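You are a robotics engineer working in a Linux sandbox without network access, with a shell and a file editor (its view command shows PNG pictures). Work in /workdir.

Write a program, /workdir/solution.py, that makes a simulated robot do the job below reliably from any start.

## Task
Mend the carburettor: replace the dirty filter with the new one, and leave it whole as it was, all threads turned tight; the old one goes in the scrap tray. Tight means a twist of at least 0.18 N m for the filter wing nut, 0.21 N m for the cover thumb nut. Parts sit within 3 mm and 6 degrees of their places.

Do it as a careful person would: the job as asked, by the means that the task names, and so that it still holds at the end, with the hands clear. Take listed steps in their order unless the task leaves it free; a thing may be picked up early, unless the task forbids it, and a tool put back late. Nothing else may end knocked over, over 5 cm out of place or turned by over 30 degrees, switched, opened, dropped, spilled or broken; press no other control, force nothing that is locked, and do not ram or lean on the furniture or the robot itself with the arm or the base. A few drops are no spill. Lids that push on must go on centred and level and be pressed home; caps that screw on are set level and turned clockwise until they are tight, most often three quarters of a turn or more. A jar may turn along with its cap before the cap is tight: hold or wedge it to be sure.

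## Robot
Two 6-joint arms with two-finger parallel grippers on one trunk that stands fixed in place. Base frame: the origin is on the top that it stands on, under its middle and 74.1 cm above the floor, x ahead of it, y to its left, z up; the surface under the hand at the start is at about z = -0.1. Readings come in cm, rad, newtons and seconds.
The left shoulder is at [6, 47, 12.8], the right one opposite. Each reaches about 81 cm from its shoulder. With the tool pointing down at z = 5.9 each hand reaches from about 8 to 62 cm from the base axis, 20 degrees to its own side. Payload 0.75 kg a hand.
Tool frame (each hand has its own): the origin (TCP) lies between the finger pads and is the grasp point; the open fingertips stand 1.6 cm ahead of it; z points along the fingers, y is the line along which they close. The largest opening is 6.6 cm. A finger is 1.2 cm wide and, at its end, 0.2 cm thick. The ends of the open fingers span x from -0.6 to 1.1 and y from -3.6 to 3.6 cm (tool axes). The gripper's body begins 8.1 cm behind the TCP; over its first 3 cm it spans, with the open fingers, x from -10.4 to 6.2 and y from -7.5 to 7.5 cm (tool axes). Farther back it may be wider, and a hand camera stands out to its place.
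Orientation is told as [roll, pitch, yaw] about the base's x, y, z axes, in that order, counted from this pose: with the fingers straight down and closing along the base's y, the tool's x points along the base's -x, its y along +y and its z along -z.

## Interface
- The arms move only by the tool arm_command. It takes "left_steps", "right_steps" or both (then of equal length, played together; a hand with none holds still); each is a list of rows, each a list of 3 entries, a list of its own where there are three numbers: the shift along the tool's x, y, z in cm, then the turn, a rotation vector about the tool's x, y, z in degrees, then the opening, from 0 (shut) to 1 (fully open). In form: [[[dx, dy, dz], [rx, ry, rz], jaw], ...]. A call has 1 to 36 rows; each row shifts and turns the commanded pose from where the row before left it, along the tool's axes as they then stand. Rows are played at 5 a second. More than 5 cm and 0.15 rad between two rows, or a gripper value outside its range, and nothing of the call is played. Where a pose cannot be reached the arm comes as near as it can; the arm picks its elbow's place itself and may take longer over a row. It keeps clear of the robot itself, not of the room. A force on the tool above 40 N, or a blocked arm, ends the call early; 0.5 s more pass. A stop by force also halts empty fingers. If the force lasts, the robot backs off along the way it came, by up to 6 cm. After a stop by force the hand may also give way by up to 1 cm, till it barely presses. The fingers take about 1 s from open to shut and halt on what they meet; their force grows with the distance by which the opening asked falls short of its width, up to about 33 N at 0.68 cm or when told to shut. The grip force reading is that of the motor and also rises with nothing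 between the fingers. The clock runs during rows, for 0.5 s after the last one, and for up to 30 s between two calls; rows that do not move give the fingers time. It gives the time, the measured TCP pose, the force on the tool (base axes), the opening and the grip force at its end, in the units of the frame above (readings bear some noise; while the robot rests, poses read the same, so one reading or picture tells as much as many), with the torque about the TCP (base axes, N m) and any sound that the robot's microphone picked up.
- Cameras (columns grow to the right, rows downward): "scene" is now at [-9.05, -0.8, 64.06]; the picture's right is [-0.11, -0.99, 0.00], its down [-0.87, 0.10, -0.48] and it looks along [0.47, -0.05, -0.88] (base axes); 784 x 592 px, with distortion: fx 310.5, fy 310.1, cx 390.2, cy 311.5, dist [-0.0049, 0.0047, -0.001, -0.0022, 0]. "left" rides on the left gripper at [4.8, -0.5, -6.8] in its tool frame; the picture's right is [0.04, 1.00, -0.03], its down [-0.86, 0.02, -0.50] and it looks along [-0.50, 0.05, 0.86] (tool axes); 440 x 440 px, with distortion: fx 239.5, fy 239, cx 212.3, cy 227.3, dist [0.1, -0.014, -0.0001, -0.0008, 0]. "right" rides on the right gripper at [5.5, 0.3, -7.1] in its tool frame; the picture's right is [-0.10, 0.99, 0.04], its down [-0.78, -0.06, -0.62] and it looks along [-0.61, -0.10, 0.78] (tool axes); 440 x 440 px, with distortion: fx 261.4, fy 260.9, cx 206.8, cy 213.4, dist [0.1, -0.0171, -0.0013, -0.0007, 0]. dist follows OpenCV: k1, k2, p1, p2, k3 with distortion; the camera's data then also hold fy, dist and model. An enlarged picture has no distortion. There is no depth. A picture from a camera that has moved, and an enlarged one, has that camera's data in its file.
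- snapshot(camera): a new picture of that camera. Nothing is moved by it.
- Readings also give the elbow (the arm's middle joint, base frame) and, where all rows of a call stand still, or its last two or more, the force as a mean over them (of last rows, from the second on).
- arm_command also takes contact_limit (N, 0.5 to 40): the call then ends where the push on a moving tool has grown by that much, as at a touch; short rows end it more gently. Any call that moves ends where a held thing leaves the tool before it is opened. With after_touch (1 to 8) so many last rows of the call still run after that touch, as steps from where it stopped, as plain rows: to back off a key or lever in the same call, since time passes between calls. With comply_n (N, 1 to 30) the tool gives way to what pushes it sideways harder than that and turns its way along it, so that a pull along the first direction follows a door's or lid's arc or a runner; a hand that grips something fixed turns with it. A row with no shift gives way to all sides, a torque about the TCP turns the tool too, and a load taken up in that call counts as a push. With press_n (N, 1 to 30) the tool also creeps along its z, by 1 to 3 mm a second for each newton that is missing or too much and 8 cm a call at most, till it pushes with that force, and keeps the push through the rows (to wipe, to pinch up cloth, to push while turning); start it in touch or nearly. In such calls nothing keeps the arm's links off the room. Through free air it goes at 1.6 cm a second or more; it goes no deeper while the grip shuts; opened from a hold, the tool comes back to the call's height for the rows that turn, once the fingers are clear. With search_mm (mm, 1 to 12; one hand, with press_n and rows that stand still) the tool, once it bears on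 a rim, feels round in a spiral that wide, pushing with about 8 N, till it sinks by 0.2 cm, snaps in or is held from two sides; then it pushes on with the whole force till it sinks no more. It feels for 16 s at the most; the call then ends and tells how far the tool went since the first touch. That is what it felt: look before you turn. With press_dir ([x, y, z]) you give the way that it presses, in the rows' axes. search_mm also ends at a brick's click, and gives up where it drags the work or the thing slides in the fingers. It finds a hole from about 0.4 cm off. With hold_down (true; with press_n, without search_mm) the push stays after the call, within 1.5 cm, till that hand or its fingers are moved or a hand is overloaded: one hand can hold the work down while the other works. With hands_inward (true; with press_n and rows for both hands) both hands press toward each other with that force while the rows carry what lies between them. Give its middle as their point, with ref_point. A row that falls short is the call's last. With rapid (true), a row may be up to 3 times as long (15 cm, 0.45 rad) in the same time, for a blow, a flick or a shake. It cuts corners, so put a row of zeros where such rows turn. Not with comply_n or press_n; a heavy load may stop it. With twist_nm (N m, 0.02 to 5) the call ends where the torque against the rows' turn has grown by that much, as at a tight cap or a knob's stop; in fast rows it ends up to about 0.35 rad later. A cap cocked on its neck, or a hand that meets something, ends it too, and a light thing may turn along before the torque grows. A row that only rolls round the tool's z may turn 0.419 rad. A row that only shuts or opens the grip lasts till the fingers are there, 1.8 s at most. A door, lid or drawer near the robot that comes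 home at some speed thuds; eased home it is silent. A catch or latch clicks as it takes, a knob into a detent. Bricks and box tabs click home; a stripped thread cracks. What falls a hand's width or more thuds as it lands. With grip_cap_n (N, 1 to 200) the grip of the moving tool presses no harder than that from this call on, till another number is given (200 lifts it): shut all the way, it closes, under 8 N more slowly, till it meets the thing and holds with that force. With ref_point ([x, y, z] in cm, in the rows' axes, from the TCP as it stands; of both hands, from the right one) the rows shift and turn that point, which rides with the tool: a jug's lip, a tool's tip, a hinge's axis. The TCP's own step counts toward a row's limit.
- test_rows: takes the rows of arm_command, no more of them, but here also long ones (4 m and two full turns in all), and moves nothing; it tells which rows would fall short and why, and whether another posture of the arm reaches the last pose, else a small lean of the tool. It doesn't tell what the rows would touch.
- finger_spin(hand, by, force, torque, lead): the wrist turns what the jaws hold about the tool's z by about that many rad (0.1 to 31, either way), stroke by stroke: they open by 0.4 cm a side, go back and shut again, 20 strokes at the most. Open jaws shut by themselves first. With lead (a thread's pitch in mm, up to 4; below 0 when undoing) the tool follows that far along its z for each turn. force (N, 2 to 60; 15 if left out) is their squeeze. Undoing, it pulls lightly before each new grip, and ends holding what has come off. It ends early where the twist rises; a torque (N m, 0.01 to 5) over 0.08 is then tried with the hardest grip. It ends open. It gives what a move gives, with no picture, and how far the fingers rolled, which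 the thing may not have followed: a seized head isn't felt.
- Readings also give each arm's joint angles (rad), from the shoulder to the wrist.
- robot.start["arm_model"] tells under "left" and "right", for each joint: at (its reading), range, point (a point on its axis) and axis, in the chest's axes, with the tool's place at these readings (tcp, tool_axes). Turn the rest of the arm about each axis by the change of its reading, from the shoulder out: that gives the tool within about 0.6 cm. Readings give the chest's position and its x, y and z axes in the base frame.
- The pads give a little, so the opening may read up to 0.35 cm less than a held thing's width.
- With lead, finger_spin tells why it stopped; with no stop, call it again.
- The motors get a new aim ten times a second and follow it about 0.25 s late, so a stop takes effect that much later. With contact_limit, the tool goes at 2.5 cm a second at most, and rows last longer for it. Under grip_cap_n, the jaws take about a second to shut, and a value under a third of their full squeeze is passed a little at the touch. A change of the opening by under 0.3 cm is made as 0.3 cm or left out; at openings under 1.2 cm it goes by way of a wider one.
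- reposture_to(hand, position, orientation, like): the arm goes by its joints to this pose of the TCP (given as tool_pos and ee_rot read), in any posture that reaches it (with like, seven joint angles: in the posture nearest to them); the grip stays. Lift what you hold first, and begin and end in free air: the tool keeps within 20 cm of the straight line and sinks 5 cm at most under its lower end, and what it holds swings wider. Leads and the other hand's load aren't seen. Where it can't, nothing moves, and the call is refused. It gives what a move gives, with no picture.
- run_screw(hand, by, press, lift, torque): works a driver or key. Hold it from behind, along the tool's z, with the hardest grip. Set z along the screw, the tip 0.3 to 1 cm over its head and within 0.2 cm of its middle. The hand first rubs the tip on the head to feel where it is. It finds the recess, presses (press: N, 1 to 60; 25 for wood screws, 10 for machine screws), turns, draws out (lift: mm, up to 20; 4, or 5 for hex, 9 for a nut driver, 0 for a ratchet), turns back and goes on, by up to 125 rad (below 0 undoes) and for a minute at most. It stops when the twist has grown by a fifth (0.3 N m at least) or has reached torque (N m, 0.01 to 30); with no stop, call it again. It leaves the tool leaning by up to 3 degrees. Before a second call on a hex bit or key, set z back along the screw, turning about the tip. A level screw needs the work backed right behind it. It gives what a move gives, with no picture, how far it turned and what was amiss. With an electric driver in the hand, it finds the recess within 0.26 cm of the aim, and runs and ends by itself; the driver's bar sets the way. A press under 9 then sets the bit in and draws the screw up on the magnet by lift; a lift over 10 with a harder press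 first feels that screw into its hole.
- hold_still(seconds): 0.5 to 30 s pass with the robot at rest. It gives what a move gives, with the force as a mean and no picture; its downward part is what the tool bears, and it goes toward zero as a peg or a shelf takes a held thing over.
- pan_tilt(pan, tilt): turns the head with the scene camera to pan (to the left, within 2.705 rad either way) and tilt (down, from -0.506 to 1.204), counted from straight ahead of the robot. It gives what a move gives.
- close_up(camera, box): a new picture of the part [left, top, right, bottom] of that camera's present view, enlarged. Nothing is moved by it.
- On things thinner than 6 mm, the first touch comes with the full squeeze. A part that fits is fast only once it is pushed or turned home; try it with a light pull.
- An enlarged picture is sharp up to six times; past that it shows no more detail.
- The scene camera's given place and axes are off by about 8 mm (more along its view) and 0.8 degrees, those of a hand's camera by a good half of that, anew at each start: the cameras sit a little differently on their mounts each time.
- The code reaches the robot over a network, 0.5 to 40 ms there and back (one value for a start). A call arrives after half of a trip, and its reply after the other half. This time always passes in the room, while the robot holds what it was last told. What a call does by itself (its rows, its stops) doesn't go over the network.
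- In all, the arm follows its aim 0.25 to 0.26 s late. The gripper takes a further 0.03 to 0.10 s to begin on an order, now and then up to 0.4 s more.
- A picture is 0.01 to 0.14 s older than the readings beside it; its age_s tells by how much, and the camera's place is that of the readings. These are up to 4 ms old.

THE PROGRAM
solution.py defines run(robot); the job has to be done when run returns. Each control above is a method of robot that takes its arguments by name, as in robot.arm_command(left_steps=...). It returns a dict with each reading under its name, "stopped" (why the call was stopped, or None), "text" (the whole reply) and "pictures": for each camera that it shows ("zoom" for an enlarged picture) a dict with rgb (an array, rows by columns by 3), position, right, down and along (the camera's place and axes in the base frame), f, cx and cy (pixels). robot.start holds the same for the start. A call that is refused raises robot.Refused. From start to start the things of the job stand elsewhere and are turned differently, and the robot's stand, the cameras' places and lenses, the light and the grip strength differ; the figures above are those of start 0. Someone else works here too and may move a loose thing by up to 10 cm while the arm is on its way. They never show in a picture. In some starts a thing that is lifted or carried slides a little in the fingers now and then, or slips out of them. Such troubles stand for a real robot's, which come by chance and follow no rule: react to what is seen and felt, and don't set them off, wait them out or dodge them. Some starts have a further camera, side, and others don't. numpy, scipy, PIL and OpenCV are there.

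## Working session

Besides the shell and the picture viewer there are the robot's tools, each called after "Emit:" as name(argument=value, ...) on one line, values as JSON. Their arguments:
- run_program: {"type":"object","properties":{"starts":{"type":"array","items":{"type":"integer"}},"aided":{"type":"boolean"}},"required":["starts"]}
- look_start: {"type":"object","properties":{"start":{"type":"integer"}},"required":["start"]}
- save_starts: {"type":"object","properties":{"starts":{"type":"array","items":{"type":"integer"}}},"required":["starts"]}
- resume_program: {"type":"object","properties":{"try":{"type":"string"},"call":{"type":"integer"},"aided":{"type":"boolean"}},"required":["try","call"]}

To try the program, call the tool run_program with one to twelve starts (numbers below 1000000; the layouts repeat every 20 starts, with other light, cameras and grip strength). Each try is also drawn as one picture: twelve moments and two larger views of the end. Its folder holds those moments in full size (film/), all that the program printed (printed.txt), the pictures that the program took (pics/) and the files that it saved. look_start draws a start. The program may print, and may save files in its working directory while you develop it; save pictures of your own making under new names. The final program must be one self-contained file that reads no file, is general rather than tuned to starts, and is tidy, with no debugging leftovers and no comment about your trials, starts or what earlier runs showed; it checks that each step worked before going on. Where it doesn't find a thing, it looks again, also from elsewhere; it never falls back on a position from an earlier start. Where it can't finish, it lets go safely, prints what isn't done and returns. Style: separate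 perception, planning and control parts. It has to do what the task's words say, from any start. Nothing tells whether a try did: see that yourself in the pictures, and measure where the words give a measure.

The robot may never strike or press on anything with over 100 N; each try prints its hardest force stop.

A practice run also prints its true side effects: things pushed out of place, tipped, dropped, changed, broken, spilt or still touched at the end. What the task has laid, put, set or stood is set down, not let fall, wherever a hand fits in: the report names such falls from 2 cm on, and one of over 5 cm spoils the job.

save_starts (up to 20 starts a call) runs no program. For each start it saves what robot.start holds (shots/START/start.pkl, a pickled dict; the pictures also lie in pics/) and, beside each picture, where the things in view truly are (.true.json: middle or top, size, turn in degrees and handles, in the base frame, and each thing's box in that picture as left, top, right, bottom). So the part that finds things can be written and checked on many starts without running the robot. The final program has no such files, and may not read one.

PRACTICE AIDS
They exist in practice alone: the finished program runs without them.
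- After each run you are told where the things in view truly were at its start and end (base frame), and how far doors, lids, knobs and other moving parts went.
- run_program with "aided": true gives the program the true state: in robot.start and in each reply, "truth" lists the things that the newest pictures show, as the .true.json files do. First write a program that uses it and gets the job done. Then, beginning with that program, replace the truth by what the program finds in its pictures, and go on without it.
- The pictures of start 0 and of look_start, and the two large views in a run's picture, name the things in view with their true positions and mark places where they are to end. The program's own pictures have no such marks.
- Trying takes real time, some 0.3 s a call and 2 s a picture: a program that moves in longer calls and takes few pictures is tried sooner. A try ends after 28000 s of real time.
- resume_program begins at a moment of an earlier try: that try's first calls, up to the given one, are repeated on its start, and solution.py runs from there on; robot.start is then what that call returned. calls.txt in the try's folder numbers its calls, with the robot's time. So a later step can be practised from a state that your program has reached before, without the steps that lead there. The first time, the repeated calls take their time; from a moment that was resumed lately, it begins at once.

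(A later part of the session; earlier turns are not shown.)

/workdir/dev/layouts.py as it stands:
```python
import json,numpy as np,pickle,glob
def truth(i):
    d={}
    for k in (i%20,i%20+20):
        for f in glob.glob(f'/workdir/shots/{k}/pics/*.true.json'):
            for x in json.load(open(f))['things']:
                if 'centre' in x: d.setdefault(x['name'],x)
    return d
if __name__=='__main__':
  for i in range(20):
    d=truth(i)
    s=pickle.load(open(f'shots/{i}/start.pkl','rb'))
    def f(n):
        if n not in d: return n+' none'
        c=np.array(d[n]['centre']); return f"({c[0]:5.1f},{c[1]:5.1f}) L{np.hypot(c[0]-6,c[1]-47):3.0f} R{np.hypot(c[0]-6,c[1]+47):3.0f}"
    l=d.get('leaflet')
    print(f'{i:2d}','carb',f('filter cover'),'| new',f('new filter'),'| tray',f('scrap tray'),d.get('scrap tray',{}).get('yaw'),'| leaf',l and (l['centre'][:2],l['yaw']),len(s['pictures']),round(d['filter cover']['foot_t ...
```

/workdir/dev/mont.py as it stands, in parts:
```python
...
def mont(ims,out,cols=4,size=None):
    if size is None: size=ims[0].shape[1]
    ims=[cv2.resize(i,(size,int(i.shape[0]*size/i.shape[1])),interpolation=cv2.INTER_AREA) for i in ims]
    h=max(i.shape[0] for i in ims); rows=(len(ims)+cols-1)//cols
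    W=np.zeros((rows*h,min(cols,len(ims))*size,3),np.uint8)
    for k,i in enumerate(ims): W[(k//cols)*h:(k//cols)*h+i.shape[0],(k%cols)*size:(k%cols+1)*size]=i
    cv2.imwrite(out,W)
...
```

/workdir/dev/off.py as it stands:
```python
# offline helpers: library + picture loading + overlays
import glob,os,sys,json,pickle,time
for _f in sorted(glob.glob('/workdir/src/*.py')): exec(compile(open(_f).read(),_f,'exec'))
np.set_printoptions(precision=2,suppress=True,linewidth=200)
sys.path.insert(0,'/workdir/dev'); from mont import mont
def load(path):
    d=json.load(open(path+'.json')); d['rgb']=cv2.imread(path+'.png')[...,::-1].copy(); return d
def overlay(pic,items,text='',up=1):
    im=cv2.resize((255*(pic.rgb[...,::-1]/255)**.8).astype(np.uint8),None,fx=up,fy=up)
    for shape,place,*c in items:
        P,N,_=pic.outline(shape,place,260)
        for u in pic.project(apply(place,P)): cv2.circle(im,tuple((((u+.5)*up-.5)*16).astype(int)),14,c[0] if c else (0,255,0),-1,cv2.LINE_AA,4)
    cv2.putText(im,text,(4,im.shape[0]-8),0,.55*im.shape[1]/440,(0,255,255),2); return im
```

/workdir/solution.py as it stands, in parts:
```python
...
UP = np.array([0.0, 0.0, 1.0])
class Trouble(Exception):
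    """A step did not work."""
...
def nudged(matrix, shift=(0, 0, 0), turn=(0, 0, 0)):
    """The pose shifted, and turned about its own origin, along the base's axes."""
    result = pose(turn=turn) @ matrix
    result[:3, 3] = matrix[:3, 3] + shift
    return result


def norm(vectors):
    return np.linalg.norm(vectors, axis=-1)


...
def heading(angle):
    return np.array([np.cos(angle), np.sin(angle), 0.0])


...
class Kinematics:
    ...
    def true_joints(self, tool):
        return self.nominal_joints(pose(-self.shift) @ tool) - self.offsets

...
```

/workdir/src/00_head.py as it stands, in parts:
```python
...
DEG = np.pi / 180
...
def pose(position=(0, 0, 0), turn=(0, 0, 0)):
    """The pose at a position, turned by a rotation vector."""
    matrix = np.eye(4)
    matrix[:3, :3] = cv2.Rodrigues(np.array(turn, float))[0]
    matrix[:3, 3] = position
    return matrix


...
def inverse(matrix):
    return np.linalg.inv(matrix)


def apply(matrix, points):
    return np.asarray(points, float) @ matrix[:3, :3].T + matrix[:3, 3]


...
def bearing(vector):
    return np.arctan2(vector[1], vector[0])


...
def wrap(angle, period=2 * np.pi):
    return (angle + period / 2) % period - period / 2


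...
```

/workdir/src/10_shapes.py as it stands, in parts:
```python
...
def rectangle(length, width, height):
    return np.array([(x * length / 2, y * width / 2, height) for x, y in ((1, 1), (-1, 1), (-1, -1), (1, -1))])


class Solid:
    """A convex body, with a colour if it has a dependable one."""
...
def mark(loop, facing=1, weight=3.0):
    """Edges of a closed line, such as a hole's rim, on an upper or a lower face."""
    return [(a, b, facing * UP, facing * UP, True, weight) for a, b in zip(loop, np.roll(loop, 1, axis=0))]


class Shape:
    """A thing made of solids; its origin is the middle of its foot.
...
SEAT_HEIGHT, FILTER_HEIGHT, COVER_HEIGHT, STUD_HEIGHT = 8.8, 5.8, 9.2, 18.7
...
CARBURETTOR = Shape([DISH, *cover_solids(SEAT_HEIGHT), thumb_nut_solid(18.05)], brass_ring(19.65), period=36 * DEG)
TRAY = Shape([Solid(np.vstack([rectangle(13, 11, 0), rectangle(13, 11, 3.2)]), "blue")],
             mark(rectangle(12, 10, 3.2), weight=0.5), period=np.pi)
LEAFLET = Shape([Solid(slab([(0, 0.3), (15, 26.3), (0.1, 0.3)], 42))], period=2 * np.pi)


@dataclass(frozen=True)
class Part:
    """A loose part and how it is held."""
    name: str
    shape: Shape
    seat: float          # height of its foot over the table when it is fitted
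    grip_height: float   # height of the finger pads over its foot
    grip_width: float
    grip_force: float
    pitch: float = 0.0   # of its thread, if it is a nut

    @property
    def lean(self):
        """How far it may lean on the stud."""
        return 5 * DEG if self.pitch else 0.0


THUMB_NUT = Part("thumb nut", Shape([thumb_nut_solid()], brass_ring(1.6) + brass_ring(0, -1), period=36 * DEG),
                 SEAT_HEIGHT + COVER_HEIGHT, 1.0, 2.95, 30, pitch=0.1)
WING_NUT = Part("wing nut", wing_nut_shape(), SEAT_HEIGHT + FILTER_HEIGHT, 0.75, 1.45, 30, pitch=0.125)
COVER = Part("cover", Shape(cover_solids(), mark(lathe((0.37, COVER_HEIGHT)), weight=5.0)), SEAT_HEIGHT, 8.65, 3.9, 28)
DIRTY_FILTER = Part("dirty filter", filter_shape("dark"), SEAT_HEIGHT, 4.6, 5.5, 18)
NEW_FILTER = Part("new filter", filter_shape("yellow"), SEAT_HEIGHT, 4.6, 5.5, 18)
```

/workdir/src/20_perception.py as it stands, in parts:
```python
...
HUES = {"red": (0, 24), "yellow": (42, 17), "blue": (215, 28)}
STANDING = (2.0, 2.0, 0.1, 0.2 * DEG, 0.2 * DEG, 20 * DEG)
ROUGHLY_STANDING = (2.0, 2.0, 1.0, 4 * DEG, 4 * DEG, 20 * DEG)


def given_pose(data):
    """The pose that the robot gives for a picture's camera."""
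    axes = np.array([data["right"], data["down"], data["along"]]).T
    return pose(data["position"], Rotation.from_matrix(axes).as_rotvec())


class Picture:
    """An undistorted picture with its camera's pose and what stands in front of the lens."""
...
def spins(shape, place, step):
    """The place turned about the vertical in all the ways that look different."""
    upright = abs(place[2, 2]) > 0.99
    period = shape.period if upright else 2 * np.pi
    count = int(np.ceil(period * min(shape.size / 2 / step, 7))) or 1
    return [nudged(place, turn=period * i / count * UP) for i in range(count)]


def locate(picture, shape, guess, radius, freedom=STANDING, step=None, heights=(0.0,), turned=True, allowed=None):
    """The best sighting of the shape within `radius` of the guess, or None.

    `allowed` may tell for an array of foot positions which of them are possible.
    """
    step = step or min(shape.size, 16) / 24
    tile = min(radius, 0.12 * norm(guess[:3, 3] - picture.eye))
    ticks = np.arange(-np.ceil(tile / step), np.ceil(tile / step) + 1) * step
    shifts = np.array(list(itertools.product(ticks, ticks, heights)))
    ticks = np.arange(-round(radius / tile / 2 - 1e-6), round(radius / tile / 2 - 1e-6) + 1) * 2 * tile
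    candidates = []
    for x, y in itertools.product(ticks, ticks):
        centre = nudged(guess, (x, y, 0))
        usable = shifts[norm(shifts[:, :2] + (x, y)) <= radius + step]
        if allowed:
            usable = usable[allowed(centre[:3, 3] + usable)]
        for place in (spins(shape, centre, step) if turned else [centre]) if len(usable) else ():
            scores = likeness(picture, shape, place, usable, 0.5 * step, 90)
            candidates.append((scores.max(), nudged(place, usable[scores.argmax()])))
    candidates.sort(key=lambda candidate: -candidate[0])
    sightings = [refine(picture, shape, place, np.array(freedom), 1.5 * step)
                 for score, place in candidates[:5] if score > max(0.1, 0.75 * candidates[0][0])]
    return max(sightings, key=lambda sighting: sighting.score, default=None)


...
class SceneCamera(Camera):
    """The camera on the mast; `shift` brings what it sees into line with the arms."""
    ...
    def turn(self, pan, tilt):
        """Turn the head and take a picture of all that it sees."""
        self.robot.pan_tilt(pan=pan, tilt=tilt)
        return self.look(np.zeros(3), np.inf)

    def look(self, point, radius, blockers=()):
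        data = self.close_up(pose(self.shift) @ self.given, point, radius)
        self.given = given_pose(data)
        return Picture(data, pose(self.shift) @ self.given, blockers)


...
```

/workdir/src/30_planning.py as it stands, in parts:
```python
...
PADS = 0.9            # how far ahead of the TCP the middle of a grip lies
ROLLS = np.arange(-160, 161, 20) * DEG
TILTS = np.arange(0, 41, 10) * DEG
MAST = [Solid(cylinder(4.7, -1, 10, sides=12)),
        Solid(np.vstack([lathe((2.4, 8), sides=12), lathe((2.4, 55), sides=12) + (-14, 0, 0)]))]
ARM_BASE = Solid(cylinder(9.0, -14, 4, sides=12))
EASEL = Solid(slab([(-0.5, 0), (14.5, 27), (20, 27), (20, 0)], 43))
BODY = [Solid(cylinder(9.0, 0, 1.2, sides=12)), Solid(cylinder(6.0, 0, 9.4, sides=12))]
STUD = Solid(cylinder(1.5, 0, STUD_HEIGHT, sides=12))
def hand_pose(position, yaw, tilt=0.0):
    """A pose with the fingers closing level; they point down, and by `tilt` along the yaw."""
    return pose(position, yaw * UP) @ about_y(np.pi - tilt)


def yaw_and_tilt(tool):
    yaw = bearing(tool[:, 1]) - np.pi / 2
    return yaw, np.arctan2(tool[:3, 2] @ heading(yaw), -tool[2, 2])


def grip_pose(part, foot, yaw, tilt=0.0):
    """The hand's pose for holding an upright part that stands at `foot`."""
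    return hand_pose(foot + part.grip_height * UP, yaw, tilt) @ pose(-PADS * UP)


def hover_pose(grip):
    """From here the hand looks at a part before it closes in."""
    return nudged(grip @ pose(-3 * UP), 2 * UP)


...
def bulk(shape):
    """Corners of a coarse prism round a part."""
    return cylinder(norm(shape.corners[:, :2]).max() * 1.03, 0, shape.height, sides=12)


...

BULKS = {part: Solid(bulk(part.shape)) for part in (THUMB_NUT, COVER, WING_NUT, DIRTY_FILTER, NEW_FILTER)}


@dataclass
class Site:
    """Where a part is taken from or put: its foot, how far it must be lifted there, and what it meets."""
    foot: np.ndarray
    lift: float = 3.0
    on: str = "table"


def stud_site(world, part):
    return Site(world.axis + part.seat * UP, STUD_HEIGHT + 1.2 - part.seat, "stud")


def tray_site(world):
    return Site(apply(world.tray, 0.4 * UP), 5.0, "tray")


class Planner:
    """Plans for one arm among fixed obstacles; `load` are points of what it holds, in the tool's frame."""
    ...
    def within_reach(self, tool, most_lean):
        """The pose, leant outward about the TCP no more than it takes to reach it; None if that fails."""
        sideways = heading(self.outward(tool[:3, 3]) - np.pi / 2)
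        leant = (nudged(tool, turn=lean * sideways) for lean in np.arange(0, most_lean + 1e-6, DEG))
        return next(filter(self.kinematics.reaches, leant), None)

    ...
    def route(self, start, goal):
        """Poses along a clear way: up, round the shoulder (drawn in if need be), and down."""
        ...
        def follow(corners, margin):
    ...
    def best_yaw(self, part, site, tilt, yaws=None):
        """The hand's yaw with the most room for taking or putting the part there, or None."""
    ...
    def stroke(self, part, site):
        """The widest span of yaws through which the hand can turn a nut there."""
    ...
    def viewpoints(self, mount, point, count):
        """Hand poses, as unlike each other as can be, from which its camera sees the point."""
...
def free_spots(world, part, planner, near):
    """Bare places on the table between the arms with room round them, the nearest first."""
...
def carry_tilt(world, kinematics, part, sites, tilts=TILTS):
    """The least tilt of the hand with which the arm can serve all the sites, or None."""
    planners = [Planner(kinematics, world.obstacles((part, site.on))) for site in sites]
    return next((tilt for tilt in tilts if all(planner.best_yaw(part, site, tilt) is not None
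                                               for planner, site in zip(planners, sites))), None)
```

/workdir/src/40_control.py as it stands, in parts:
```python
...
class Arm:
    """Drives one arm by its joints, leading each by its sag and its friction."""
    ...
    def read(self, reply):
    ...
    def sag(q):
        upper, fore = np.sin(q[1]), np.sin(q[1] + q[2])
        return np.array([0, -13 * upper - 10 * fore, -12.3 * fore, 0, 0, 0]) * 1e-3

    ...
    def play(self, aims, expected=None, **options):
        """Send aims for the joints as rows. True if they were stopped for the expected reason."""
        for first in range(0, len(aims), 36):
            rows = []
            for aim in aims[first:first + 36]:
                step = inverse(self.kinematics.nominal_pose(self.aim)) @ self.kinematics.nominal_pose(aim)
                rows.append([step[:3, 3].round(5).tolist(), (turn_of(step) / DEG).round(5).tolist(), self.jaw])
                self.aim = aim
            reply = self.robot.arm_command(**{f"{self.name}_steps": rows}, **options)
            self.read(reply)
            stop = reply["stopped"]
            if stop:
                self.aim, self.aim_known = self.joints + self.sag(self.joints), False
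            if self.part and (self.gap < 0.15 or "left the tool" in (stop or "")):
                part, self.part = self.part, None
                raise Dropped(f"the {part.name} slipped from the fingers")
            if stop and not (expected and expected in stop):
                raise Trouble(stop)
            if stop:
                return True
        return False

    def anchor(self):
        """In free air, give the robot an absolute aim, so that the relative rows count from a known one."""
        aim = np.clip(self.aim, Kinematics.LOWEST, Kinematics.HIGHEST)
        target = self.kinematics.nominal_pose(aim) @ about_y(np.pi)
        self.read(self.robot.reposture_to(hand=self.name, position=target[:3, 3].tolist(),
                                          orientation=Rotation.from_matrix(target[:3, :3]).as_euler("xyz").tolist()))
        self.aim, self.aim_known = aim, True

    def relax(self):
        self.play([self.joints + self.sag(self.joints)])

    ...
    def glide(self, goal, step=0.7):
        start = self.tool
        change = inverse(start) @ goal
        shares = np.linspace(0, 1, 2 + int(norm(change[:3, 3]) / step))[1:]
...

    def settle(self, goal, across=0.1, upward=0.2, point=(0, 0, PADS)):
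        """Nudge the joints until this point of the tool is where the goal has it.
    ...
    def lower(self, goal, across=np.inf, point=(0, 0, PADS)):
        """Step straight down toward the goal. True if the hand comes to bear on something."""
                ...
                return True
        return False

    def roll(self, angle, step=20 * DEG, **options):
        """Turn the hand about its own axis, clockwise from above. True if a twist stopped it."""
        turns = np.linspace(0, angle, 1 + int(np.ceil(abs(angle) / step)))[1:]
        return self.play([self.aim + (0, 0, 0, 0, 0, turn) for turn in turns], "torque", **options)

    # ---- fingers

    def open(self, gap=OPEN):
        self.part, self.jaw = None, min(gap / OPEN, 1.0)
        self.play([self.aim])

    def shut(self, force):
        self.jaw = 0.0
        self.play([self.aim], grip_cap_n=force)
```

View /tmp/m.png

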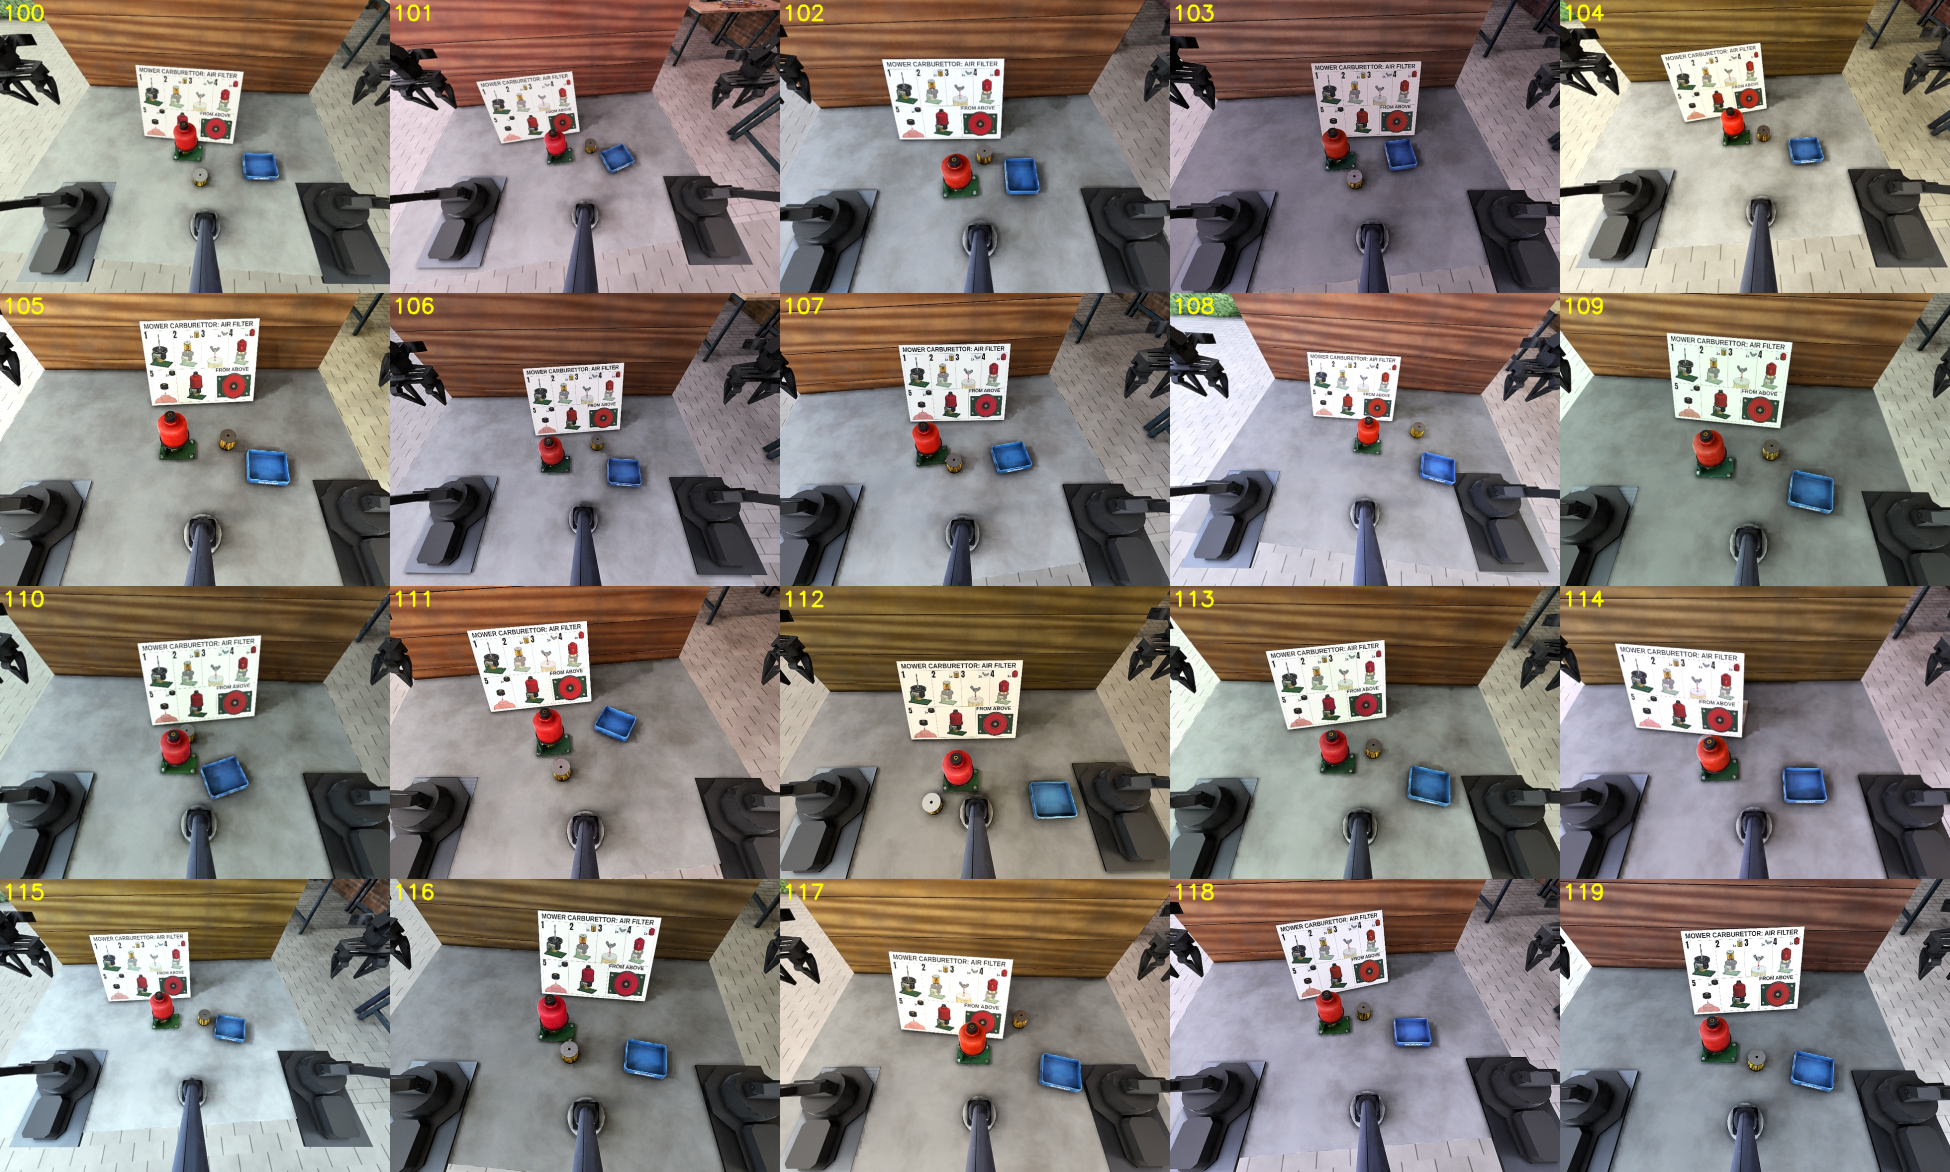

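```bash
cd /workdir && cat > /tmp/a.py <<'EOF'
exec(open('/workdir/dev/off.py').read())
from layouts import truth
fs=sorted(glob.glob('runs/02[12]_start1*/data.pkl'))
ims=[]
for f in fs:
    D=pickle.load(open(f,'rb')); k=int(f[14:17]); T=truth(k); T.update(D['truth'])
    wide=Picture(D['wide'],given_pose(D['wide'])); near=Picture(D['near'],given_pose(D['near']))
    t=time.time()
    L=locate(wide,LEAFLET,pose((42,0,0)),30,step=1.0,freedom=ROUGHLY_STANDING); t1=time.time()
    before=lambda feet: apply(inverse(L.place),feet)[:,0]<-2
    C=locate(near,CARBURETTOR,pose((22,0,0)),28,step=.5,allowed=before,turned=False); t2=time.time()
    R=locate(near,TRAY,pose((22,0,0)),40,allowed=before); t3=time.time()
    near.blockers=[(CARBURETTOR,C.place)]
    N=locate(near,NEW_FILTER.shape,pose((22,0,0)),40,step=.35,allowed=before); t4=time.time()
    def e(s,n,o=(0,0,0)): return (f'{s.score:.2f}',(apply(s.place,o)[:2]-T[n]['centre'][:2]) if n in T else '') if s else ('none',)
    print(k,*e(L,'leaflet',(9.65,0,0)),round(bearing(L.place[:,0])/DEG-T.get('leaflet',{'yaw':0})['yaw']-90),*e(C,'filter cover'),*e(R,'scrap tray'),round(wrap(bearing(R.place[:,0])/DEG-T['scrap tray']['yaw'],180)),*e(N,'new filter'),np.diff([t,t1,t2,t3,t4]))
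    ims.append(overlay(wide,[(LEAFLET,L.place),(CARBURETTOR,C.place),(TRAY,R.place)]+([(NEW_FILTER.shape,N.place)] if N else []),str(k)))
mont(ims,'/tmp/m.png',5,390)
EOF
python /tmp/a.py
```

```text
100 0.63 [ 2.27 -0.08] 8 0.72 [ 2.05 -0.08] 0.71 [ 1.87 -0.93] 0 0.83 [ 1.61 -0.32] [0.93 0.15 1.52 0.16]
101 0.88 [-0.19  0.88] 0 0.64 [-0.29  0.72] 0.65 [-0.32  0.92] 0 0.68 [-0.24  0.94] [0.88 0.15 1.77 0.17]
102 0.99 [0.08 1.07] 1 0.70 [-0.05  0.64] 0.79 [0.62 0.96] 0 0.68 [0.19 0.87] [0.96 0.16 1.5  0.18]
103 0.90 [0.53 0.71] 0 0.57 [-0.25  0.07] 0.55 [0.42 0.83] 0 0.85 [0.15 0.28] [0.87 0.16 1.72 0.17]
104 0.89 [0.53 0.2 ] 0 0.73 [0.29 0.1 ] 0.66 [0.67 0.43] -3 0.80 [0.57 0.2 ] [0.89 0.16 1.89 0.17]
105 0.98 [-0.27  1.64] 0 0.78 [0.07 1.26] 0.74 [0.38 1.51] -1 0.69 [-0.01  1.47] [0.95 0.19 1.77 0.16]
106 0.68 [ 0.86 -0.72] 7 0.53 [-1.   -1.54] 0.63 [-0.13 -0.18] -2 0.63 [-0.62 -0.68] [0.82 0.13 1.47 0.17]
107 0.98 [-0.21  1.42] 0 0.75 [-0.34  1.16] 0.64 [0.01 1.29] -1 0.83 [-0.22  1.11] [0.86 0.14 1.63 0.16]
108 0.91  -95 0.75 [-0.91 -0.78] 0.67 [-1.42  0.1 ] -1 0.81 [-1.56 -0.43] [0.87 0.14 1.77 0.22]
109 0.98 [-0.74 -0.46] -1 0.73 [-0.68 -0.06] 0.69 [-0.84  0.36] -1 0.75 [-1.09  0.08] [0.98 0.16 1.63 0.21]
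110 0.99 [-0.31 -0.21] 0 0.67 [-0.63 -0.34] 0.64 [-0.28  0.06] -2 0.75 [-0.64 -0.24] [0.94 0.16 1.59 0.19]
111 0.98 [-1.05 -1.26] -1 0.69 [-1.37 -0.97] 0.71 [-1.56 -0.8 ] 1 0.78 [-1.23 -0.99] [1.03 0.16 2.02 0.18]
112 0.99 [0.15 1.46] 1 0.46 [-0.18  0.6 ] 0.56 [0.71 1.69] 6 0.79 [-0.28  0.21] [1.11 0.24 1.42 0.14]
113 0.98 [-1.09  0.53] 1 0.67 [-1.5  0.2] 0.69 [-0.98  0.81] -1 0.71 [-1.53  0.53] [1.03 0.19 1.93 0.2 ]Traceback (most recent call last):
  File "/tmp/a.py", line 16, in <module>
    print(k,*e(L,'leaflet',(9.65,0,0)),round(bearing(L.place[:,0])/DEG-T.get('leaflet',{'yaw':0})['yaw']-90),*e(C,'filter cover'),*e(R,'scrap tray'),round(wrap(bearing(R.place[:,0])/DEG-T['scrap tray']['yaw'],180)),*e(N,'new filter'),np.diff([t,t1,t2,t3,t4]))
                                                                                                                                                                                          ~^^^^^^^^^^^^^^
KeyError: 'scrap tray'
```

```bash
cd /workdir && df -h . | tail -1 && du -sh runs && python - <<'EOF'
import re
p='src/20_perception.py'; s=open(p).read()
s=s.replace("count = int(np.ceil(period * min(shape.size / 2 / step, 7))) or 1","count = int(np.ceil(period * shape.size / 3 / step)) or 1")
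s=s.replace('''STANDING = (2.0''','''SURE = 0.4   # the least score of a sighting that is believed
STANDING = (2.0''',1)
s=s.replace('''    return max(sightings, key=lambda sighting: sighting.score, default=None)
''','''    return max((s for s in sightings if s.score > least), key=lambda s: s.score, default=None)
''')
s=s.replace('''def locate(picture, shape, guess, radius, freedom=STANDING, step=None, heights=(0.0,), turned=True, allowed=None):''','''def locate(picture, shape, guess, radius, freedom=STANDING, step=None, heights=(0.0,), turned=True, allowed=None,
           least=SURE):''')
open(p,'w').write(s)

p='src/30_planning.py'; s=open(p).read()
a=s.index('@dataclass\nclass World'); b=s.index('BULKS = {')
s=s[:a]+'''@dataclass
class World:
    """What is known of the bench. A thing that is held or lost has no place."""
    shoulders: list
    carburettor: np.ndarray = None
    leaflet: np.ndarray = None
    fitted: list = field(default_factory=list)
    places: dict = field(default_factory=dict)

    @property
    def axis(self):
        """Where the stud's axis meets the table."""
        return self.carburettor[:3, 3]

    def seat(self, part):
        return pose(self.axis + part.seat * UP)

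    def before_leaflet(self, points):
        local = apply(inverse(self.leaflet), points)
        return (local[:, 0] < -1) | (np.abs(local[:, 1]) > 25)

    def obstacles(self, ignore=()):
        """(solid, place) pairs of everything but the ignored things; the stud stands for all that is on it."""
        found = [(solid, np.eye(4)) for solid in MAST] + [(ARM_BASE, pose(s)) for s in self.shoulders]
        if self.carburettor is not None:
            found += [(EASEL, self.leaflet)] + [(solid, self.carburettor) for solid in BODY]
            if STUD not in ignore:
                found += [(STUD, self.carburettor)] + [(BULKS[part], self.seat(part)) for part in self.fitted]
        return found + [(BULKS[part], place) for part, place in self.places.items() if part not in ignore]

    def blockers(self, sought):
        """(shape, place) pairs of what may hide the sought thing."""
        places = {**self.places, **{part: self.seat(part) for part in self.fitted}}
        return [(part.shape, place) for part, place in places.items() if part not in (sought, TRAY)]


'''+s[b:]
s=s.replace('''BULKS = {part: Solid(bulk(part.shape)) for part in (THUMB_NUT, COVER, WING_NUT, DIRTY_FILTER, NEW_FILTER)}
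''','''BULKS = {part: Solid(bulk(part.shape)) for part in (THUMB_NUT, COVER, WING_NUT, DIRTY_FILTER, NEW_FILTER)}
BULKS[TRAY] = TRAY.shape.solids[0]
''')
s=s.replace('''    on: str = "table"''','''    on: object = None''')
s=s.replace('''STUD_HEIGHT + 1.2 - part.seat, "stud")''','''STUD_HEIGHT + 1.2 - part.seat, STUD)''')
s=s.replace('''Site(apply(world.tray, 0.4 * UP), 5.0, "tray")''','''Site(apply(world.places[TRAY], 0.4 * UP), 5.0, TRAY)''')
open(p,'w').write(s)

p='src/10_shapes.py'; s=open(p).read()
a=s.index('TRAY = Shape('); b=s.index('LEAFLET = ')
s=s[:a]+s[b:]
s=s.replace('''    seat: float          # height of its foot over the table when it is fitted
    grip_height: float   # height of the finger pads over its foot
    grip_width: float
    grip_force: float
    pitch: float = 0.0   # of its thread, if it is a nut
''','''    seat: float = 0.0          # height of its foot over the table when it is fitted
    grip_height: float = 0.0   # height of the finger pads over its foot
    grip_width: float = 0.0
    grip_force: float = 0.0
    pitch: float = 0.0         # of its thread, if it is a nut
    flats: float = 0.0         # the hand's yaw against a nut's at which the pads lie on two flats
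''')
s=s.replace('"""A loose part and how it is held."""','"""A loose thing and how it is held."""')
s=s.replace("0.75, 1.45, 30, pitch=0.125)","0.8, 1.42, 30, 0.125, 22.5 * DEG)").replace("30, pitch=0.1)","30, 0.1)")
s+='''
TRAY = Part("scrap tray", Shape([Solid(np.vstack([rectangle(13, 11, 0), rectangle(13, 11, 3.2)]), "blue")],
                                mark(rectangle(12, 10, 3.2), weight=0.5), period=np.pi))
'''
s=s.replace("5.5, 18)\n\nTRAY","5.5, 18)\nTRAY")
open(p,'w').write(s)

p='src/40_control.py'; s=open(p).read()
s=s.replace('''    # ---- fingers
''','''    def tug(self):
        """Pull lightly upward. True if the held part comes along."""
        height = self.height
        self.glide(nudged(self.tool, 0.7 * UP))
        if self.height > height + 0.35:
            return True
        self.relax()
        return False

    def feel_in(self):
        """Let the robot feel round under a light push until the held part sinks."""
        self.play([self.aim] * 5, "", press_n=6, search_mm=5)
        self.aim, self.aim_known = self.joints + self.sag(self.joints), False

    # ---- fingers
''')
s=s.replace("if stop and not (expected and expected in stop):","if stop and (expected is None or expected not in stop):")
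open(p,'w').write(s)
EOF
cat > src/45_skills.py <<'EOF'


class Worker:
    """What one arm can do at the bench."""

    REST = (24, 0, 18)   # from the shoulder: clear of the bench and of the mast camera's view

    def __init__(self, arm, world):
        self.arm, self.world = arm, world

    def planner(self, *ignore):
        return Planner(self.arm.kinematics, self.world.obstacles(ignore))

    # ---- going and looking

    def travel(self, goal):
        arm = self.arm
        if not arm.aim_known:
            arm.anchor()
        load = apply(arm.hold, BULKS[arm.part].corners) if arm.part else ()
        arm.follow(Planner(arm.kinematics, self.world.obstacles(), arm.gap, load).route(arm.tool, goal))

    def rest(self):
        self.travel(hand_pose(self.arm.kinematics.shoulder + self.REST, 0))

    def reachable(self, tool, lean=25 * DEG):
        tool = self.planner().within_reach(tool, lean)
        if tool is None:
            raise Trouble("the hand cannot reach that far")
        return tool

    def sight(self, part, guess, radius, **options):
        """Where the hand's camera sees a thing near the guess, or None."""
        arm, blockers = self.arm, self.world.blockers(part)
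        if arm.part and arm.part is not part:
            blockers.append((arm.part.shape, arm.tool @ arm.hold))
        picture = arm.look(apply(guess, part.shape.middle), 0.65 * part.shape.size + radius, blockers)
        sighting = locate(picture, part.shape, guess, radius, **options)
        return sighting and sighting.place

    def sight_fitted(self, part):
        """Where a part sits on the stud, or None."""
        heights = np.arange(-0.3, (STUD_HEIGHT - part.seat if part.pitch else 1.5) + 0.2, 0.15)
        return self.sight(part, self.world.seat(part), 0.15, freedom=ON_STUD, heights=heights, least=0.3)

    def calibrate(self, views):
        """Calibrate the arm on the closed carburettor and return where it finds that."""
        arm, place, sightings = self.arm, self.world.carburettor, []
        for tool in self.planner().viewpoints(arm.mount, self.world.axis + 17 * UP, 2 * views):
            self.travel(tool)
            doubt = 1.5 if len(sightings) > 2 else 4.0
            picture = arm.look(apply(place, 16 * UP), 6 + doubt)
            sighting = locate(picture, CARBURETTOR, place, doubt, ROUGHLY_STANDING, 0.3, (-0.3 * doubt, 0, 0.3 * doubt))
            if sighting:
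                sightings.append(sighting)
                place, errors = calibrate(arm.kinematics, arm.mount, sightings)
                if max(errors) > 3:
                    del sightings[np.argmax(errors)]
                elif len(sightings) == views:
                    return place
        raise Trouble(f"the {arm.name} hand's camera does not make out the carburettor")

    # ---- taking

    def site_of(self, part):
        if part in self.world.fitted:
            return stud_site(self.world, part)
        return Site(self.world.places[part][:3, 3])

    def hover_over(self, part, tilt=0.0):
        """Hover over a part until it is seen where expected. Returns its place and the pose to grip it in."""
        world = self.world
        self.arm.open()
        for _ in range(4):
            site = self.site_of(part)
            guess = world.places.get(part)
            yaws = grip_yaws(part, guess) if part.pitch and not site.on else None
            yaw = self.planner(part, site.on).best_yaw(part, site, tilt, yaws)
            if yaw is None:
                raise Trouble(f"no room to take the {part.name}")
            self.travel(hover_pose(grip_pose(part, site.foot, yaw, tilt)))
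            if site.on:
                place = self.sight_fitted(part)
            else:
                place = self.sight(part, guess, 2.0)
                world.places[part] = place
            if place is None:
                world.places.pop(part, None)
                raise Trouble(f"the {part.name} is not where it was")
            if part.pitch:
                yaw += wrap(grip_yaws(part, place)[0] - yaw, part.shape.period)
            grip = grip_pose(part, place[:3, 3], yaw, tilt)
            if site.on or norm(place[:2, 3] - site.foot[:2]) < 0.5 and abs(wrap(yaw - yaw_and_tilt(self.arm.tool)[0])) < 0.35:
                return place, grip
        raise Trouble(f"the {part.name} does not keep still")

    def clasp(self, part, place, grip):
        arm, grip = self.arm, self.reachable(grip, part.lean)
        arm.glide(grip)
        arm.settle(grip, *((0.04, 0.08) if part.pitch else (0.12, 0.15)))
        arm.shut(part.grip_force)
        if abs(arm.gap - part.grip_width) > 0.25:
            raise Trouble(f"the fingers missed the {part.name}")
        arm.part, arm.hold = part, inverse(arm.tool) @ place

    def lift(self, site):
        """Lift the held part clear of where it stands."""
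        arm, part = self.arm, self.arm.part
        self.world.places.pop(part, None)
        goal = nudged(arm.tool, (site.foot[2] + site.lift - (arm.tool @ arm.hold)[2, 3]) * UP)
        arm.glide(self.reachable(goal, part.lean + 2 * DEG), 0.4)
        if part in self.world.fitted:
            self.world.fitted.remove(part)

    def take(self, part, tilt):
        place, grip = self.hover_over(part, tilt)
        self.clasp(part, place, grip)
        self.lift(self.site_of(part))

    def check_hold(self):
        """See how the held part lies in the fingers."""
        arm = self.arm
        place = self.sight(arm.part, arm.tool @ arm.hold, 0.6, freedom=IN_HAND, heights=(-0.6, -0.3, 0, 0.3), turned=False)
        if place is None:
            raise Trouble(f"the {arm.part.name} lies askew in the fingers")
        arm.hold = inverse(arm.tool) @ place

    # ---- putting

    def carry_to(self, site, yaw=None):
        """Bring the held part upright over a site. Returns the hand's pose for having it there."""
        arm = self.arm
        if yaw is None:
            yaw = self.planner(site.on).best_yaw(arm.part, site, yaw_and_tilt(inverse(arm.hold))[1])
        if yaw is None:
            raise Trouble(f"no room to put the {arm.part.name}")
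        self.travel(nudged(put_pose(arm.hold, site.foot, yaw), site.lift * UP))
        self.check_hold()
        return put_pose(arm.hold, site.foot, yaw)

    def let_go(self):
        self.arm.relax()
        self.arm.open()
        self.arm.glide(self.reachable(hover_pose(self.arm.tool)))

    def set_down(self, site):
        arm, part = self.arm, self.arm.part
        goal = self.carry_to(site)
        arm.glide(self.reachable(nudged(goal, 0.6 * UP)))
        if not arm.lower(nudged(goal, -1.2 * UP)) or abs(arm.height - goal[2, 3]) > 0.6:
            raise Trouble(f"the {part.name} does not come to stand")
        self.world.places[part] = arm.tool @ arm.hold
        self.let_go()

    def park(self):
        """Set the held part down on a free spot of the table."""
        part, planner = self.arm.part, self.planner()
        tilt = yaw_and_tilt(inverse(self.arm.hold))[1]
        for site in free_spots(self.world, part, planner, (self.world.axis + self.arm.kinematics.shoulder) / 2):
            if planner.best_yaw(part, site, tilt) is not None:
                return self.set_down(site)
        raise Trouble(f"no free spot for the {part.name}")

    def slip_on(self, slack, yaw=None):
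        """Lower the held part onto the stud until it rests within `slack` of its seat."""
        arm, part = self.arm, self.arm.part
        site = stud_site(self.world, part)
        goal = self.carry_to(site, yaw)
        hole = apply(arm.hold, (COVER_HEIGHT - 0.5 if part is COVER else 0) * UP)
        arm.settle(self.reachable(nudged(goal, (site.lift - 0.5) * UP)), 0.05, 0.2, hole)
        for _ in range(3):
            arm.lower(nudged(goal, -0.8 * UP), 0.05, hole)
            if arm.height < goal[2, 3] + slack:
                return
            arm.feel_in()
        raise Trouble(f"the {part.name} does not go down on the stud")

    def fit(self):
        part = self.arm.part
        self.slip_on(0.35)
        self.world.fitted.append(part)
        self.let_go()
        self.check_seated(part)

    def check_seated(self, part):
        place = self.sight_fitted(part)
        if place is None or abs(place[2, 3] - self.world.seat(part)[2, 3]) > 0.3:
            raise Trouble(f"the {part.name} is not down on its seat")

    # ---- nuts

    def strokes(self, part, way):
        """Grip the nut on the stud again and again; yields how far it may then be turned (`way` 1 is clockwise)."""
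        arm, seat = self.arm, self.world.seat(part)[:3, 3]
        low, high = self.planner(STUD).stroke(part, self.site_of(part))
        place, _ = self.hover_over(part)
        rise, spin = place[2, 3] - seat[2], bearing(place[:, 0])
        for _ in range(24):
            place = pose(seat + max(rise, 0) * UP, spin * UP)
            yaws = low + (grip_yaws(part, place) - low) % (2 * np.pi)
            yaw = way * max(way * yaws[yaws <= high])
            grip = grip_pose(part, place[:3, 3], yaw)
            arm.roll(arm.kinematics.true_joints(grip)[5] - arm.joints[5])
            self.clasp(part, place, grip)
            before = arm.joints[5]
            yield yaw - (low if way > 0 else high)
            turned = arm.joints[5] - before
            rise, spin = rise - part.pitch * turned / (2 * np.pi), spin - turned
            arm.relax()
            arm.open(5.3)
        raise Trouble(f"the {part.name} turns without end")

    def unscrew(self, part):
        for angle in self.strokes(part, -1):
            self.arm.roll(angle, 12 * DEG)
            if self.arm.tug():
                return self.lift(self.site_of(part))

    def start_thread(self):
        """Set the held nut on the stud and turn it until the thread holds it."""
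        arm, part = self.arm, self.arm.part
        site = stud_site(self.world, part)
        low, high = self.planner(STUD).stroke(part, site)
        for _ in range(3):
            self.slip_on(1.3, high)
            arm.roll(high - low, 12 * DEG)
            if not arm.tug():
                self.world.fitted.append(part)
                return self.let_go()
            self.lift(site)
        raise Trouble(f"the thread of the {part.name} does not take")

    def tighten(self, part):
        arm, drag = self.arm, []
        for angle in self.strokes(part, 1):
            end = arm.joints[5] + angle
            if not arm.roll(angle - 20 * DEG, 6 * DEG, twist_nm=0.2):
                drag.append(abs(arm.twist))
                continue
            wanted = TIGHT + (np.median(drag) if drag else 0.15)
            for _ in range(30):
                if abs(arm.twist) > wanted or arm.joints[5] > end:
                    break
                arm.roll(2 * DEG)
            tight = abs(arm.twist) > wanted
            self.let_go()
            if not tight:
                raise Trouble(f"the {part.name} is not tight yet")
            return self.check_seated(part)
EOF
cat > src/50_job.py <<'EOF'


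# ======================================================================================
# The job
# ======================================================================================

class Job:
    def __init__(self, robot):
        arms = [Arm(robot, name) for name in ("left", "right")]
        self.world = World([arm.kinematics.shoulder for arm in arms])
        self.workers = [Worker(arm, self.world) for arm in arms]
        self.scene = SceneCamera(robot)

    @property
    def fitter(self):
        return self.workers[0]

    def survey(self):
        world = self.world
        for worker in self.workers:
            worker.rest()
        for pan in (0, 0.4, -0.4):
            leaflet = locate(self.scene.turn(pan, 1.0), LEAFLET, pose((40, 0, 0)), 35, ROUGHLY_STANDING, 1.0)
            if leaflet:
                world.leaflet = leaflet.place
                picture = self.scene.look(20 * heading(2 * pan), 33)
                carburettor = locate(picture, CARBURETTOR, pose((20, 0, 0)), 35, step=0.5, allowed=world.before_leaflet)
                if carburettor:
                    world.carburettor, world.fitted = carburettor.place, [DIRTY_FILTER, WING_NUT, COVER, THUMB_NUT]
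                    return
        raise Trouble("the carburettor is not to be seen")

    def calibrate(self):
        world = self.world
        self.workers.sort(key=lambda worker: norm(worker.arm.kinematics.shoulder - world.axis))
        fitter, helper = self.workers
        place = fitter.calibrate(9)
        shift = place[:3, 3] - world.axis
        world.carburettor, world.leaflet = place, nudged(world.leaflet, shift)
        self.scene.shift = self.scene.shift + shift
        fitter.rest()
        helper.arm.kinematics.shift += world.axis - helper.calibrate(5)[:3, 3]
        helper.rest()

    def views(self, part):
        world = self.world
        blockers = world.blockers(part)
        for worker in self.workers:
            worker.rest()
        yield self.scene.look(20 * heading(0), 33, blockers)
        for tool in self.fitter.planner().viewpoints(self.fitter.arm.mount, world.axis + 17 * UP, 6):
            self.fitter.travel(tool)
            yield self.fitter.arm.look(world.axis, np.inf, blockers)

    def find(self, part):
        world = self.world
        if part in world.places or part in world.fitted:
            return
        for picture in self.views(part):
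            sighting = locate(picture, part.shape, pose((20, 0, world.axis[2])), 42, allowed=world.before_leaflet, least=0.5)
            if sighting:
                world.places[part] = sighting.place
                return
        raise Trouble(f"the {part.name} is not to be seen")

    def engage(self, worker):
        for other in self.workers:
            if other is not worker:
                other.rest()
        return worker

    def fetch(self, part, goal, workers):
        """Get the part into the hand of one of these workers that can bring it to the goal; returns that worker."""
        world = self.world
        source = self.fitter.site_of(part)
        for worker in workers:
            tilt = carry_tilt(world, worker.arm.kinematics, part, [source, goal], TILTS[:1] if part.pitch else TILTS)
            if tilt is not None:
                self.engage(worker).take(part, tilt)
                return worker
        for spot in free_spots(world, part, self.fitter.planner(part), (source.foot + goal.foot) / 2):
            for first, second in (self.workers, self.workers[::-1]):
                tilt = carry_tilt(world, first.arm.kinematics, part, [spot, source])
                if tilt is not None and second in workers and carry_tilt(world, second.arm.kinematics, part, [spot, goal], TILTS[:3]) is not None:
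                    self.engage(first).take(part, tilt)
                    first.set_down(spot)
                    return self.fetch(part, goal, [second])
        raise Trouble(f"the {part.name} is out of reach")

    def take_off(self, part):
        if part.pitch:
            self.engage(self.fitter).unscrew(part)
        else:
            self.fetch(part, stud_site(self.world, part), [self.fitter])
        self.fitter.park()

    def scrap(self, part):
        worker = self.fetch(part, tray_site(self.world), self.workers)
        worker.carry_to(tray_site(self.world))
        place = worker.sight(TRAY, self.world.places[TRAY], 3.0, least=0.3)
        if place is None:
            raise Trouble("the tray has been moved")
        self.world.places[TRAY] = place
        worker.set_down(tray_site(self.world))

    def put_on(self, part):
        self.fetch(part, stud_site(self.world, part), [self.fitter])
        if part.pitch:
            self.fitter.start_thread()
            self.fitter.tighten(part)
        else:
            self.fitter.fit()

    def do(self):
        self.survey()
        self.calibrate()
        self.find(TRAY)
        self.find(NEW_FILTER)
        for part in (THUMB_NUT, COVER, WING_NUT):
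            self.take_off(part)
        self.scrap(DIRTY_FILTER)
        for part in (NEW_FILTER, WING_NUT, COVER, THUMB_NUT):
            self.put_on(part)
        self.fitter.rest()


def run(robot):
    try:
        Job(robot).do()
    except Trouble as trouble:
        print("Not done:", trouble)
EOF
python - <<'EOF'
p='/workdir/src/30_planning.py'; s=open(p).read()
s=s.replace('''def hover_pose(grip):''','''def grip_yaws(part, place):
    """The hand's yaws at which it can hold a nut by its flats."""
    return bearing(place[:, 0]) + part.flats + np.arange(0, 2 * np.pi - 1e-6, part.shape.period)


def put_pose(hold, foot, yaw):
    """The hand's pose, at this yaw, in which a part with this hold stands upright at `foot`."""
    return pose(foot, (yaw - yaw_and_tilt(inverse(hold))[0]) * UP) @ inverse(hold)


def hover_pose(grip):''')
s=s.replace("ROLLS = np","TIGHT = 0.36          # N m: the twist that the nuts get, well over the least that is asked\nROLLS = np")
open(p,'w').write(s)
p='/workdir/src/20_perception.py'; s=open(p).read()
s=s.replace('''ROUGHLY_STANDING = (2.0, 2.0, 1.0, 4 * DEG, 4 * DEG, 20 * DEG)
''','''ROUGHLY_STANDING = (2.0, 2.0, 1.0, 4 * DEG, 4 * DEG, 20 * DEG)
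ON_STUD = (0.05, 0.05, 0.5, 0.2 * DEG, 0.2 * DEG, 20 * DEG)
IN_HAND = (0.5, 0.5, 0.2, 2 * DEG, 2 * DEG, 20 * DEG)
''')
open(p,'w').write(s)
EOF
cat > dev/hooks.py <<'EOF'

# ---- development hooks (never part of the final program)
import pickle, time, traceback
np.set_printoptions(precision=2,suppress=True,linewidth=220)
_LOG=open('log.txt','w'); _S=dict(depth=0,calls=0,zooms=0,clock=0,recs=[],truth={},job=None)
def log(*a): print(f"{_S['calls']:4d} {_S['clock']:6.1f} "+'  '*_S['depth']+' '.join(map(str,a)),file=_LOG,flush=True)
def _ps(m): 
    return f"{m[:3,3]} yaw {bearing(m[:,0])/DEG:.0f} lean {np.arcsin(np.clip(m[:2,2],-1,1))/DEG}{'' if m[2,2]>0 else ' v'}"
def _s(x):
    if isinstance(x,Part): return x.name
    if isinstance(x,np.ndarray) and x.shape==(4,4): return _ps(x)
    if isinstance(x,Site): return f"Site{x.foot}"
    if isinstance(x,Worker): return x.arm.name
    if isinstance(x,(float,np.floating)): return f"{x:.2f}"
    if isinstance(x,(tuple,list)): return '('+', '.join(map(_s,x))+')'
    if callable(x): return getattr(x,'__name__','f')
    return str(x)[:80]
def _arm(a):
    t=a.tool; y,ti=yaw_and_tilt(t); w=_S['job'].world
    rel=apply(t,(0,0,PADS))-(w.axis if w.carburettor is not None else 0)
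    return f"| {a.name[0]} pads-axis {rel} yaw {y/DEG:.0f} tilt {ti/DEG:.1f} F {a.force} M {a.twist:.2f} gap {a.gap:.2f}"+(f" foot {(t@a.hold)[:3,3]-w.axis}" if a.part else '')
def _wrap(cls,name,after=True,before=True):
    f=getattr(cls,name,None)
    if f is None: return
    def g(self,*a,**k):
        if cls is Job: _S['job']=self
        if before: log(name,*map(_s,a))
        _S['depth']+=1; c=_S['calls']
        try: r=f(self,*a,**k)
        except Exception as e:
            if not getattr(e,'_seen',0):
                log('!!',name,type(e).__name__,e); e._seen=1; _S.setdefault('troubles',[]).append(f"{_S['calls']}:{e}"[:70])
                if not isinstance(e,Trouble): log(traceback.format_exc())
            raise
        finally: _S['depth']-=1
        if after: log('=' if before else '.',name,f"({_S['calls']-c})",'' if r is None else _s(r),_arm(self) if cls is Arm else '')
        return r
    g.__name__=name
    setattr(cls,name,g)
for n in 'anchor settle lower roll tug feel_in shut'.split(): _wrap(Arm,n,before=False)
for n,f in list(vars(Worker).items()):
    if callable(f) and n not in ('__init__','planner','reachable','site_of','sight','sight_fitted','strokes','travel','rest'): _wrap(Worker,n,after=False)
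_wrap(Worker,'travel',after=False,before=False)
for n,f in list(vars(Job).items()):
    if callable(f) and n not in ('__init__','views','engage'): _wrap(Job,n,after=False)
_names={id(v):k for k,v in list(globals().items()) if isinstance(v,Shape)}; _names.update({id(v.shape):k for k,v in list(globals().items()) if isinstance(v,Part)})
def _rec(picture,shape,guess,r,note):
    nm=_names.get(id(shape),'?'); arm=getattr(picture,'arm',None); w=_S['job'].world
    _S['recs'].append(dict(zoom=picture.zoom,call=_S['calls'],shape=nm,guess=guess,place=r and r.place,score=r and r.score,camera=picture.camera,joints=picture.joints,arm=arm,axis=None if w.carburettor is None else w.axis.copy(),note=note))
    pickle.dump(_S['recs'],open('recs.pkl','wb'))
    extra=''
    if r and arm and arm['held']==nm: extra=' HOLD '+_ps(inverse(arm['tool'])@r.place)
    log(note,f'#{picture.zoom}',nm,'none' if not r else f"{r.score:.2f} d {r.place[:3,3]-guess[:3,3]} {_ps(r.place)}"+extra)
_locate=locate
def locate(picture,shape,guess,*a,**k):
    t=time.process_time(); r=_locate(picture,shape,guess,*a,**k); _rec(picture,shape,guess,r,f'locate[{time.process_time()-t:.1f}s]'); return r
_calibrate=calibrate
def calibrate(k,m,s):
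    p,e=_calibrate(k,m,s); log('calib',k.offsets/DEG,(inverse(m)@k.camera_error@m)[:3,3],p[:3,3],np.array(e)); return p,e
def _look(cls):
    f=cls.look
    def g(self,*a,**k):
        p=f(self,*a,**k); p.zoom=_S['calls']
        if cls is Arm: p.arm=dict(name=self.name,mount=self.mount,tool=self.tool,gap=self.gap,held=self.part and _names[id(self.part.shape)],shoulder=self.kinematics.shoulder)
        return p
    cls.look=g
_look(Arm); _look(SceneCamera)
class _Robot:
    def __init__(s,r): s.r=r; s.start=r.start; s.Refused=r.Refused; s.peak=0
    def __getattr__(s,n):
        def g(**k):
            _S['calls']+=1
            r=getattr(s.r,n)(**k); _S['clock']=r.get('clock',_S['clock'])
            if r.get('stopped'): log('STOP',r['stopped'][:150])
            for l in r.get('text','').splitlines():
                if 'sound' in l.lower() or 'heard' in l.lower() or 'microphone' in l.lower(): log('SOUND',l[:200])
            for h in ('left','right'):
                if h+'_ft_force' in r:
                    F=norm(r[h+'_ft_force']); s.peak=max(s.peak,F)
                    if F>25: log('FORCE',h,r[h+'_ft_force'])
            for t in r.get('truth') or []:
                if 'centre' in t:
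                    v=(t['centre'],t.get('yaw'),t.get('tilt'))
                    if _S['truth'].get(t['name'])!=v: _S['truth'][t['name']]=v; log('TRUTH',t['name'],*v)
            return r
        return g
_run=run
def run(robot):
    R=_Robot(robot); t=time.process_time()
    try: _run(R)
    finally: print('peak',round(R.peak),'cpu',round(time.process_time()-t),_S.get('troubles',''))
EOF
cat > dev/build.sh <<'EOF'
#!/bin/sh
cd /workdir && cat src/*.py dev/hooks.py $1 > solution.py && python -m py_compile solution.py
EOF
chmod +x dev/build.sh; dev/build.sh
```

```text
/dev/vda        252G  2.2G   80G   3% /
542M	runs
```

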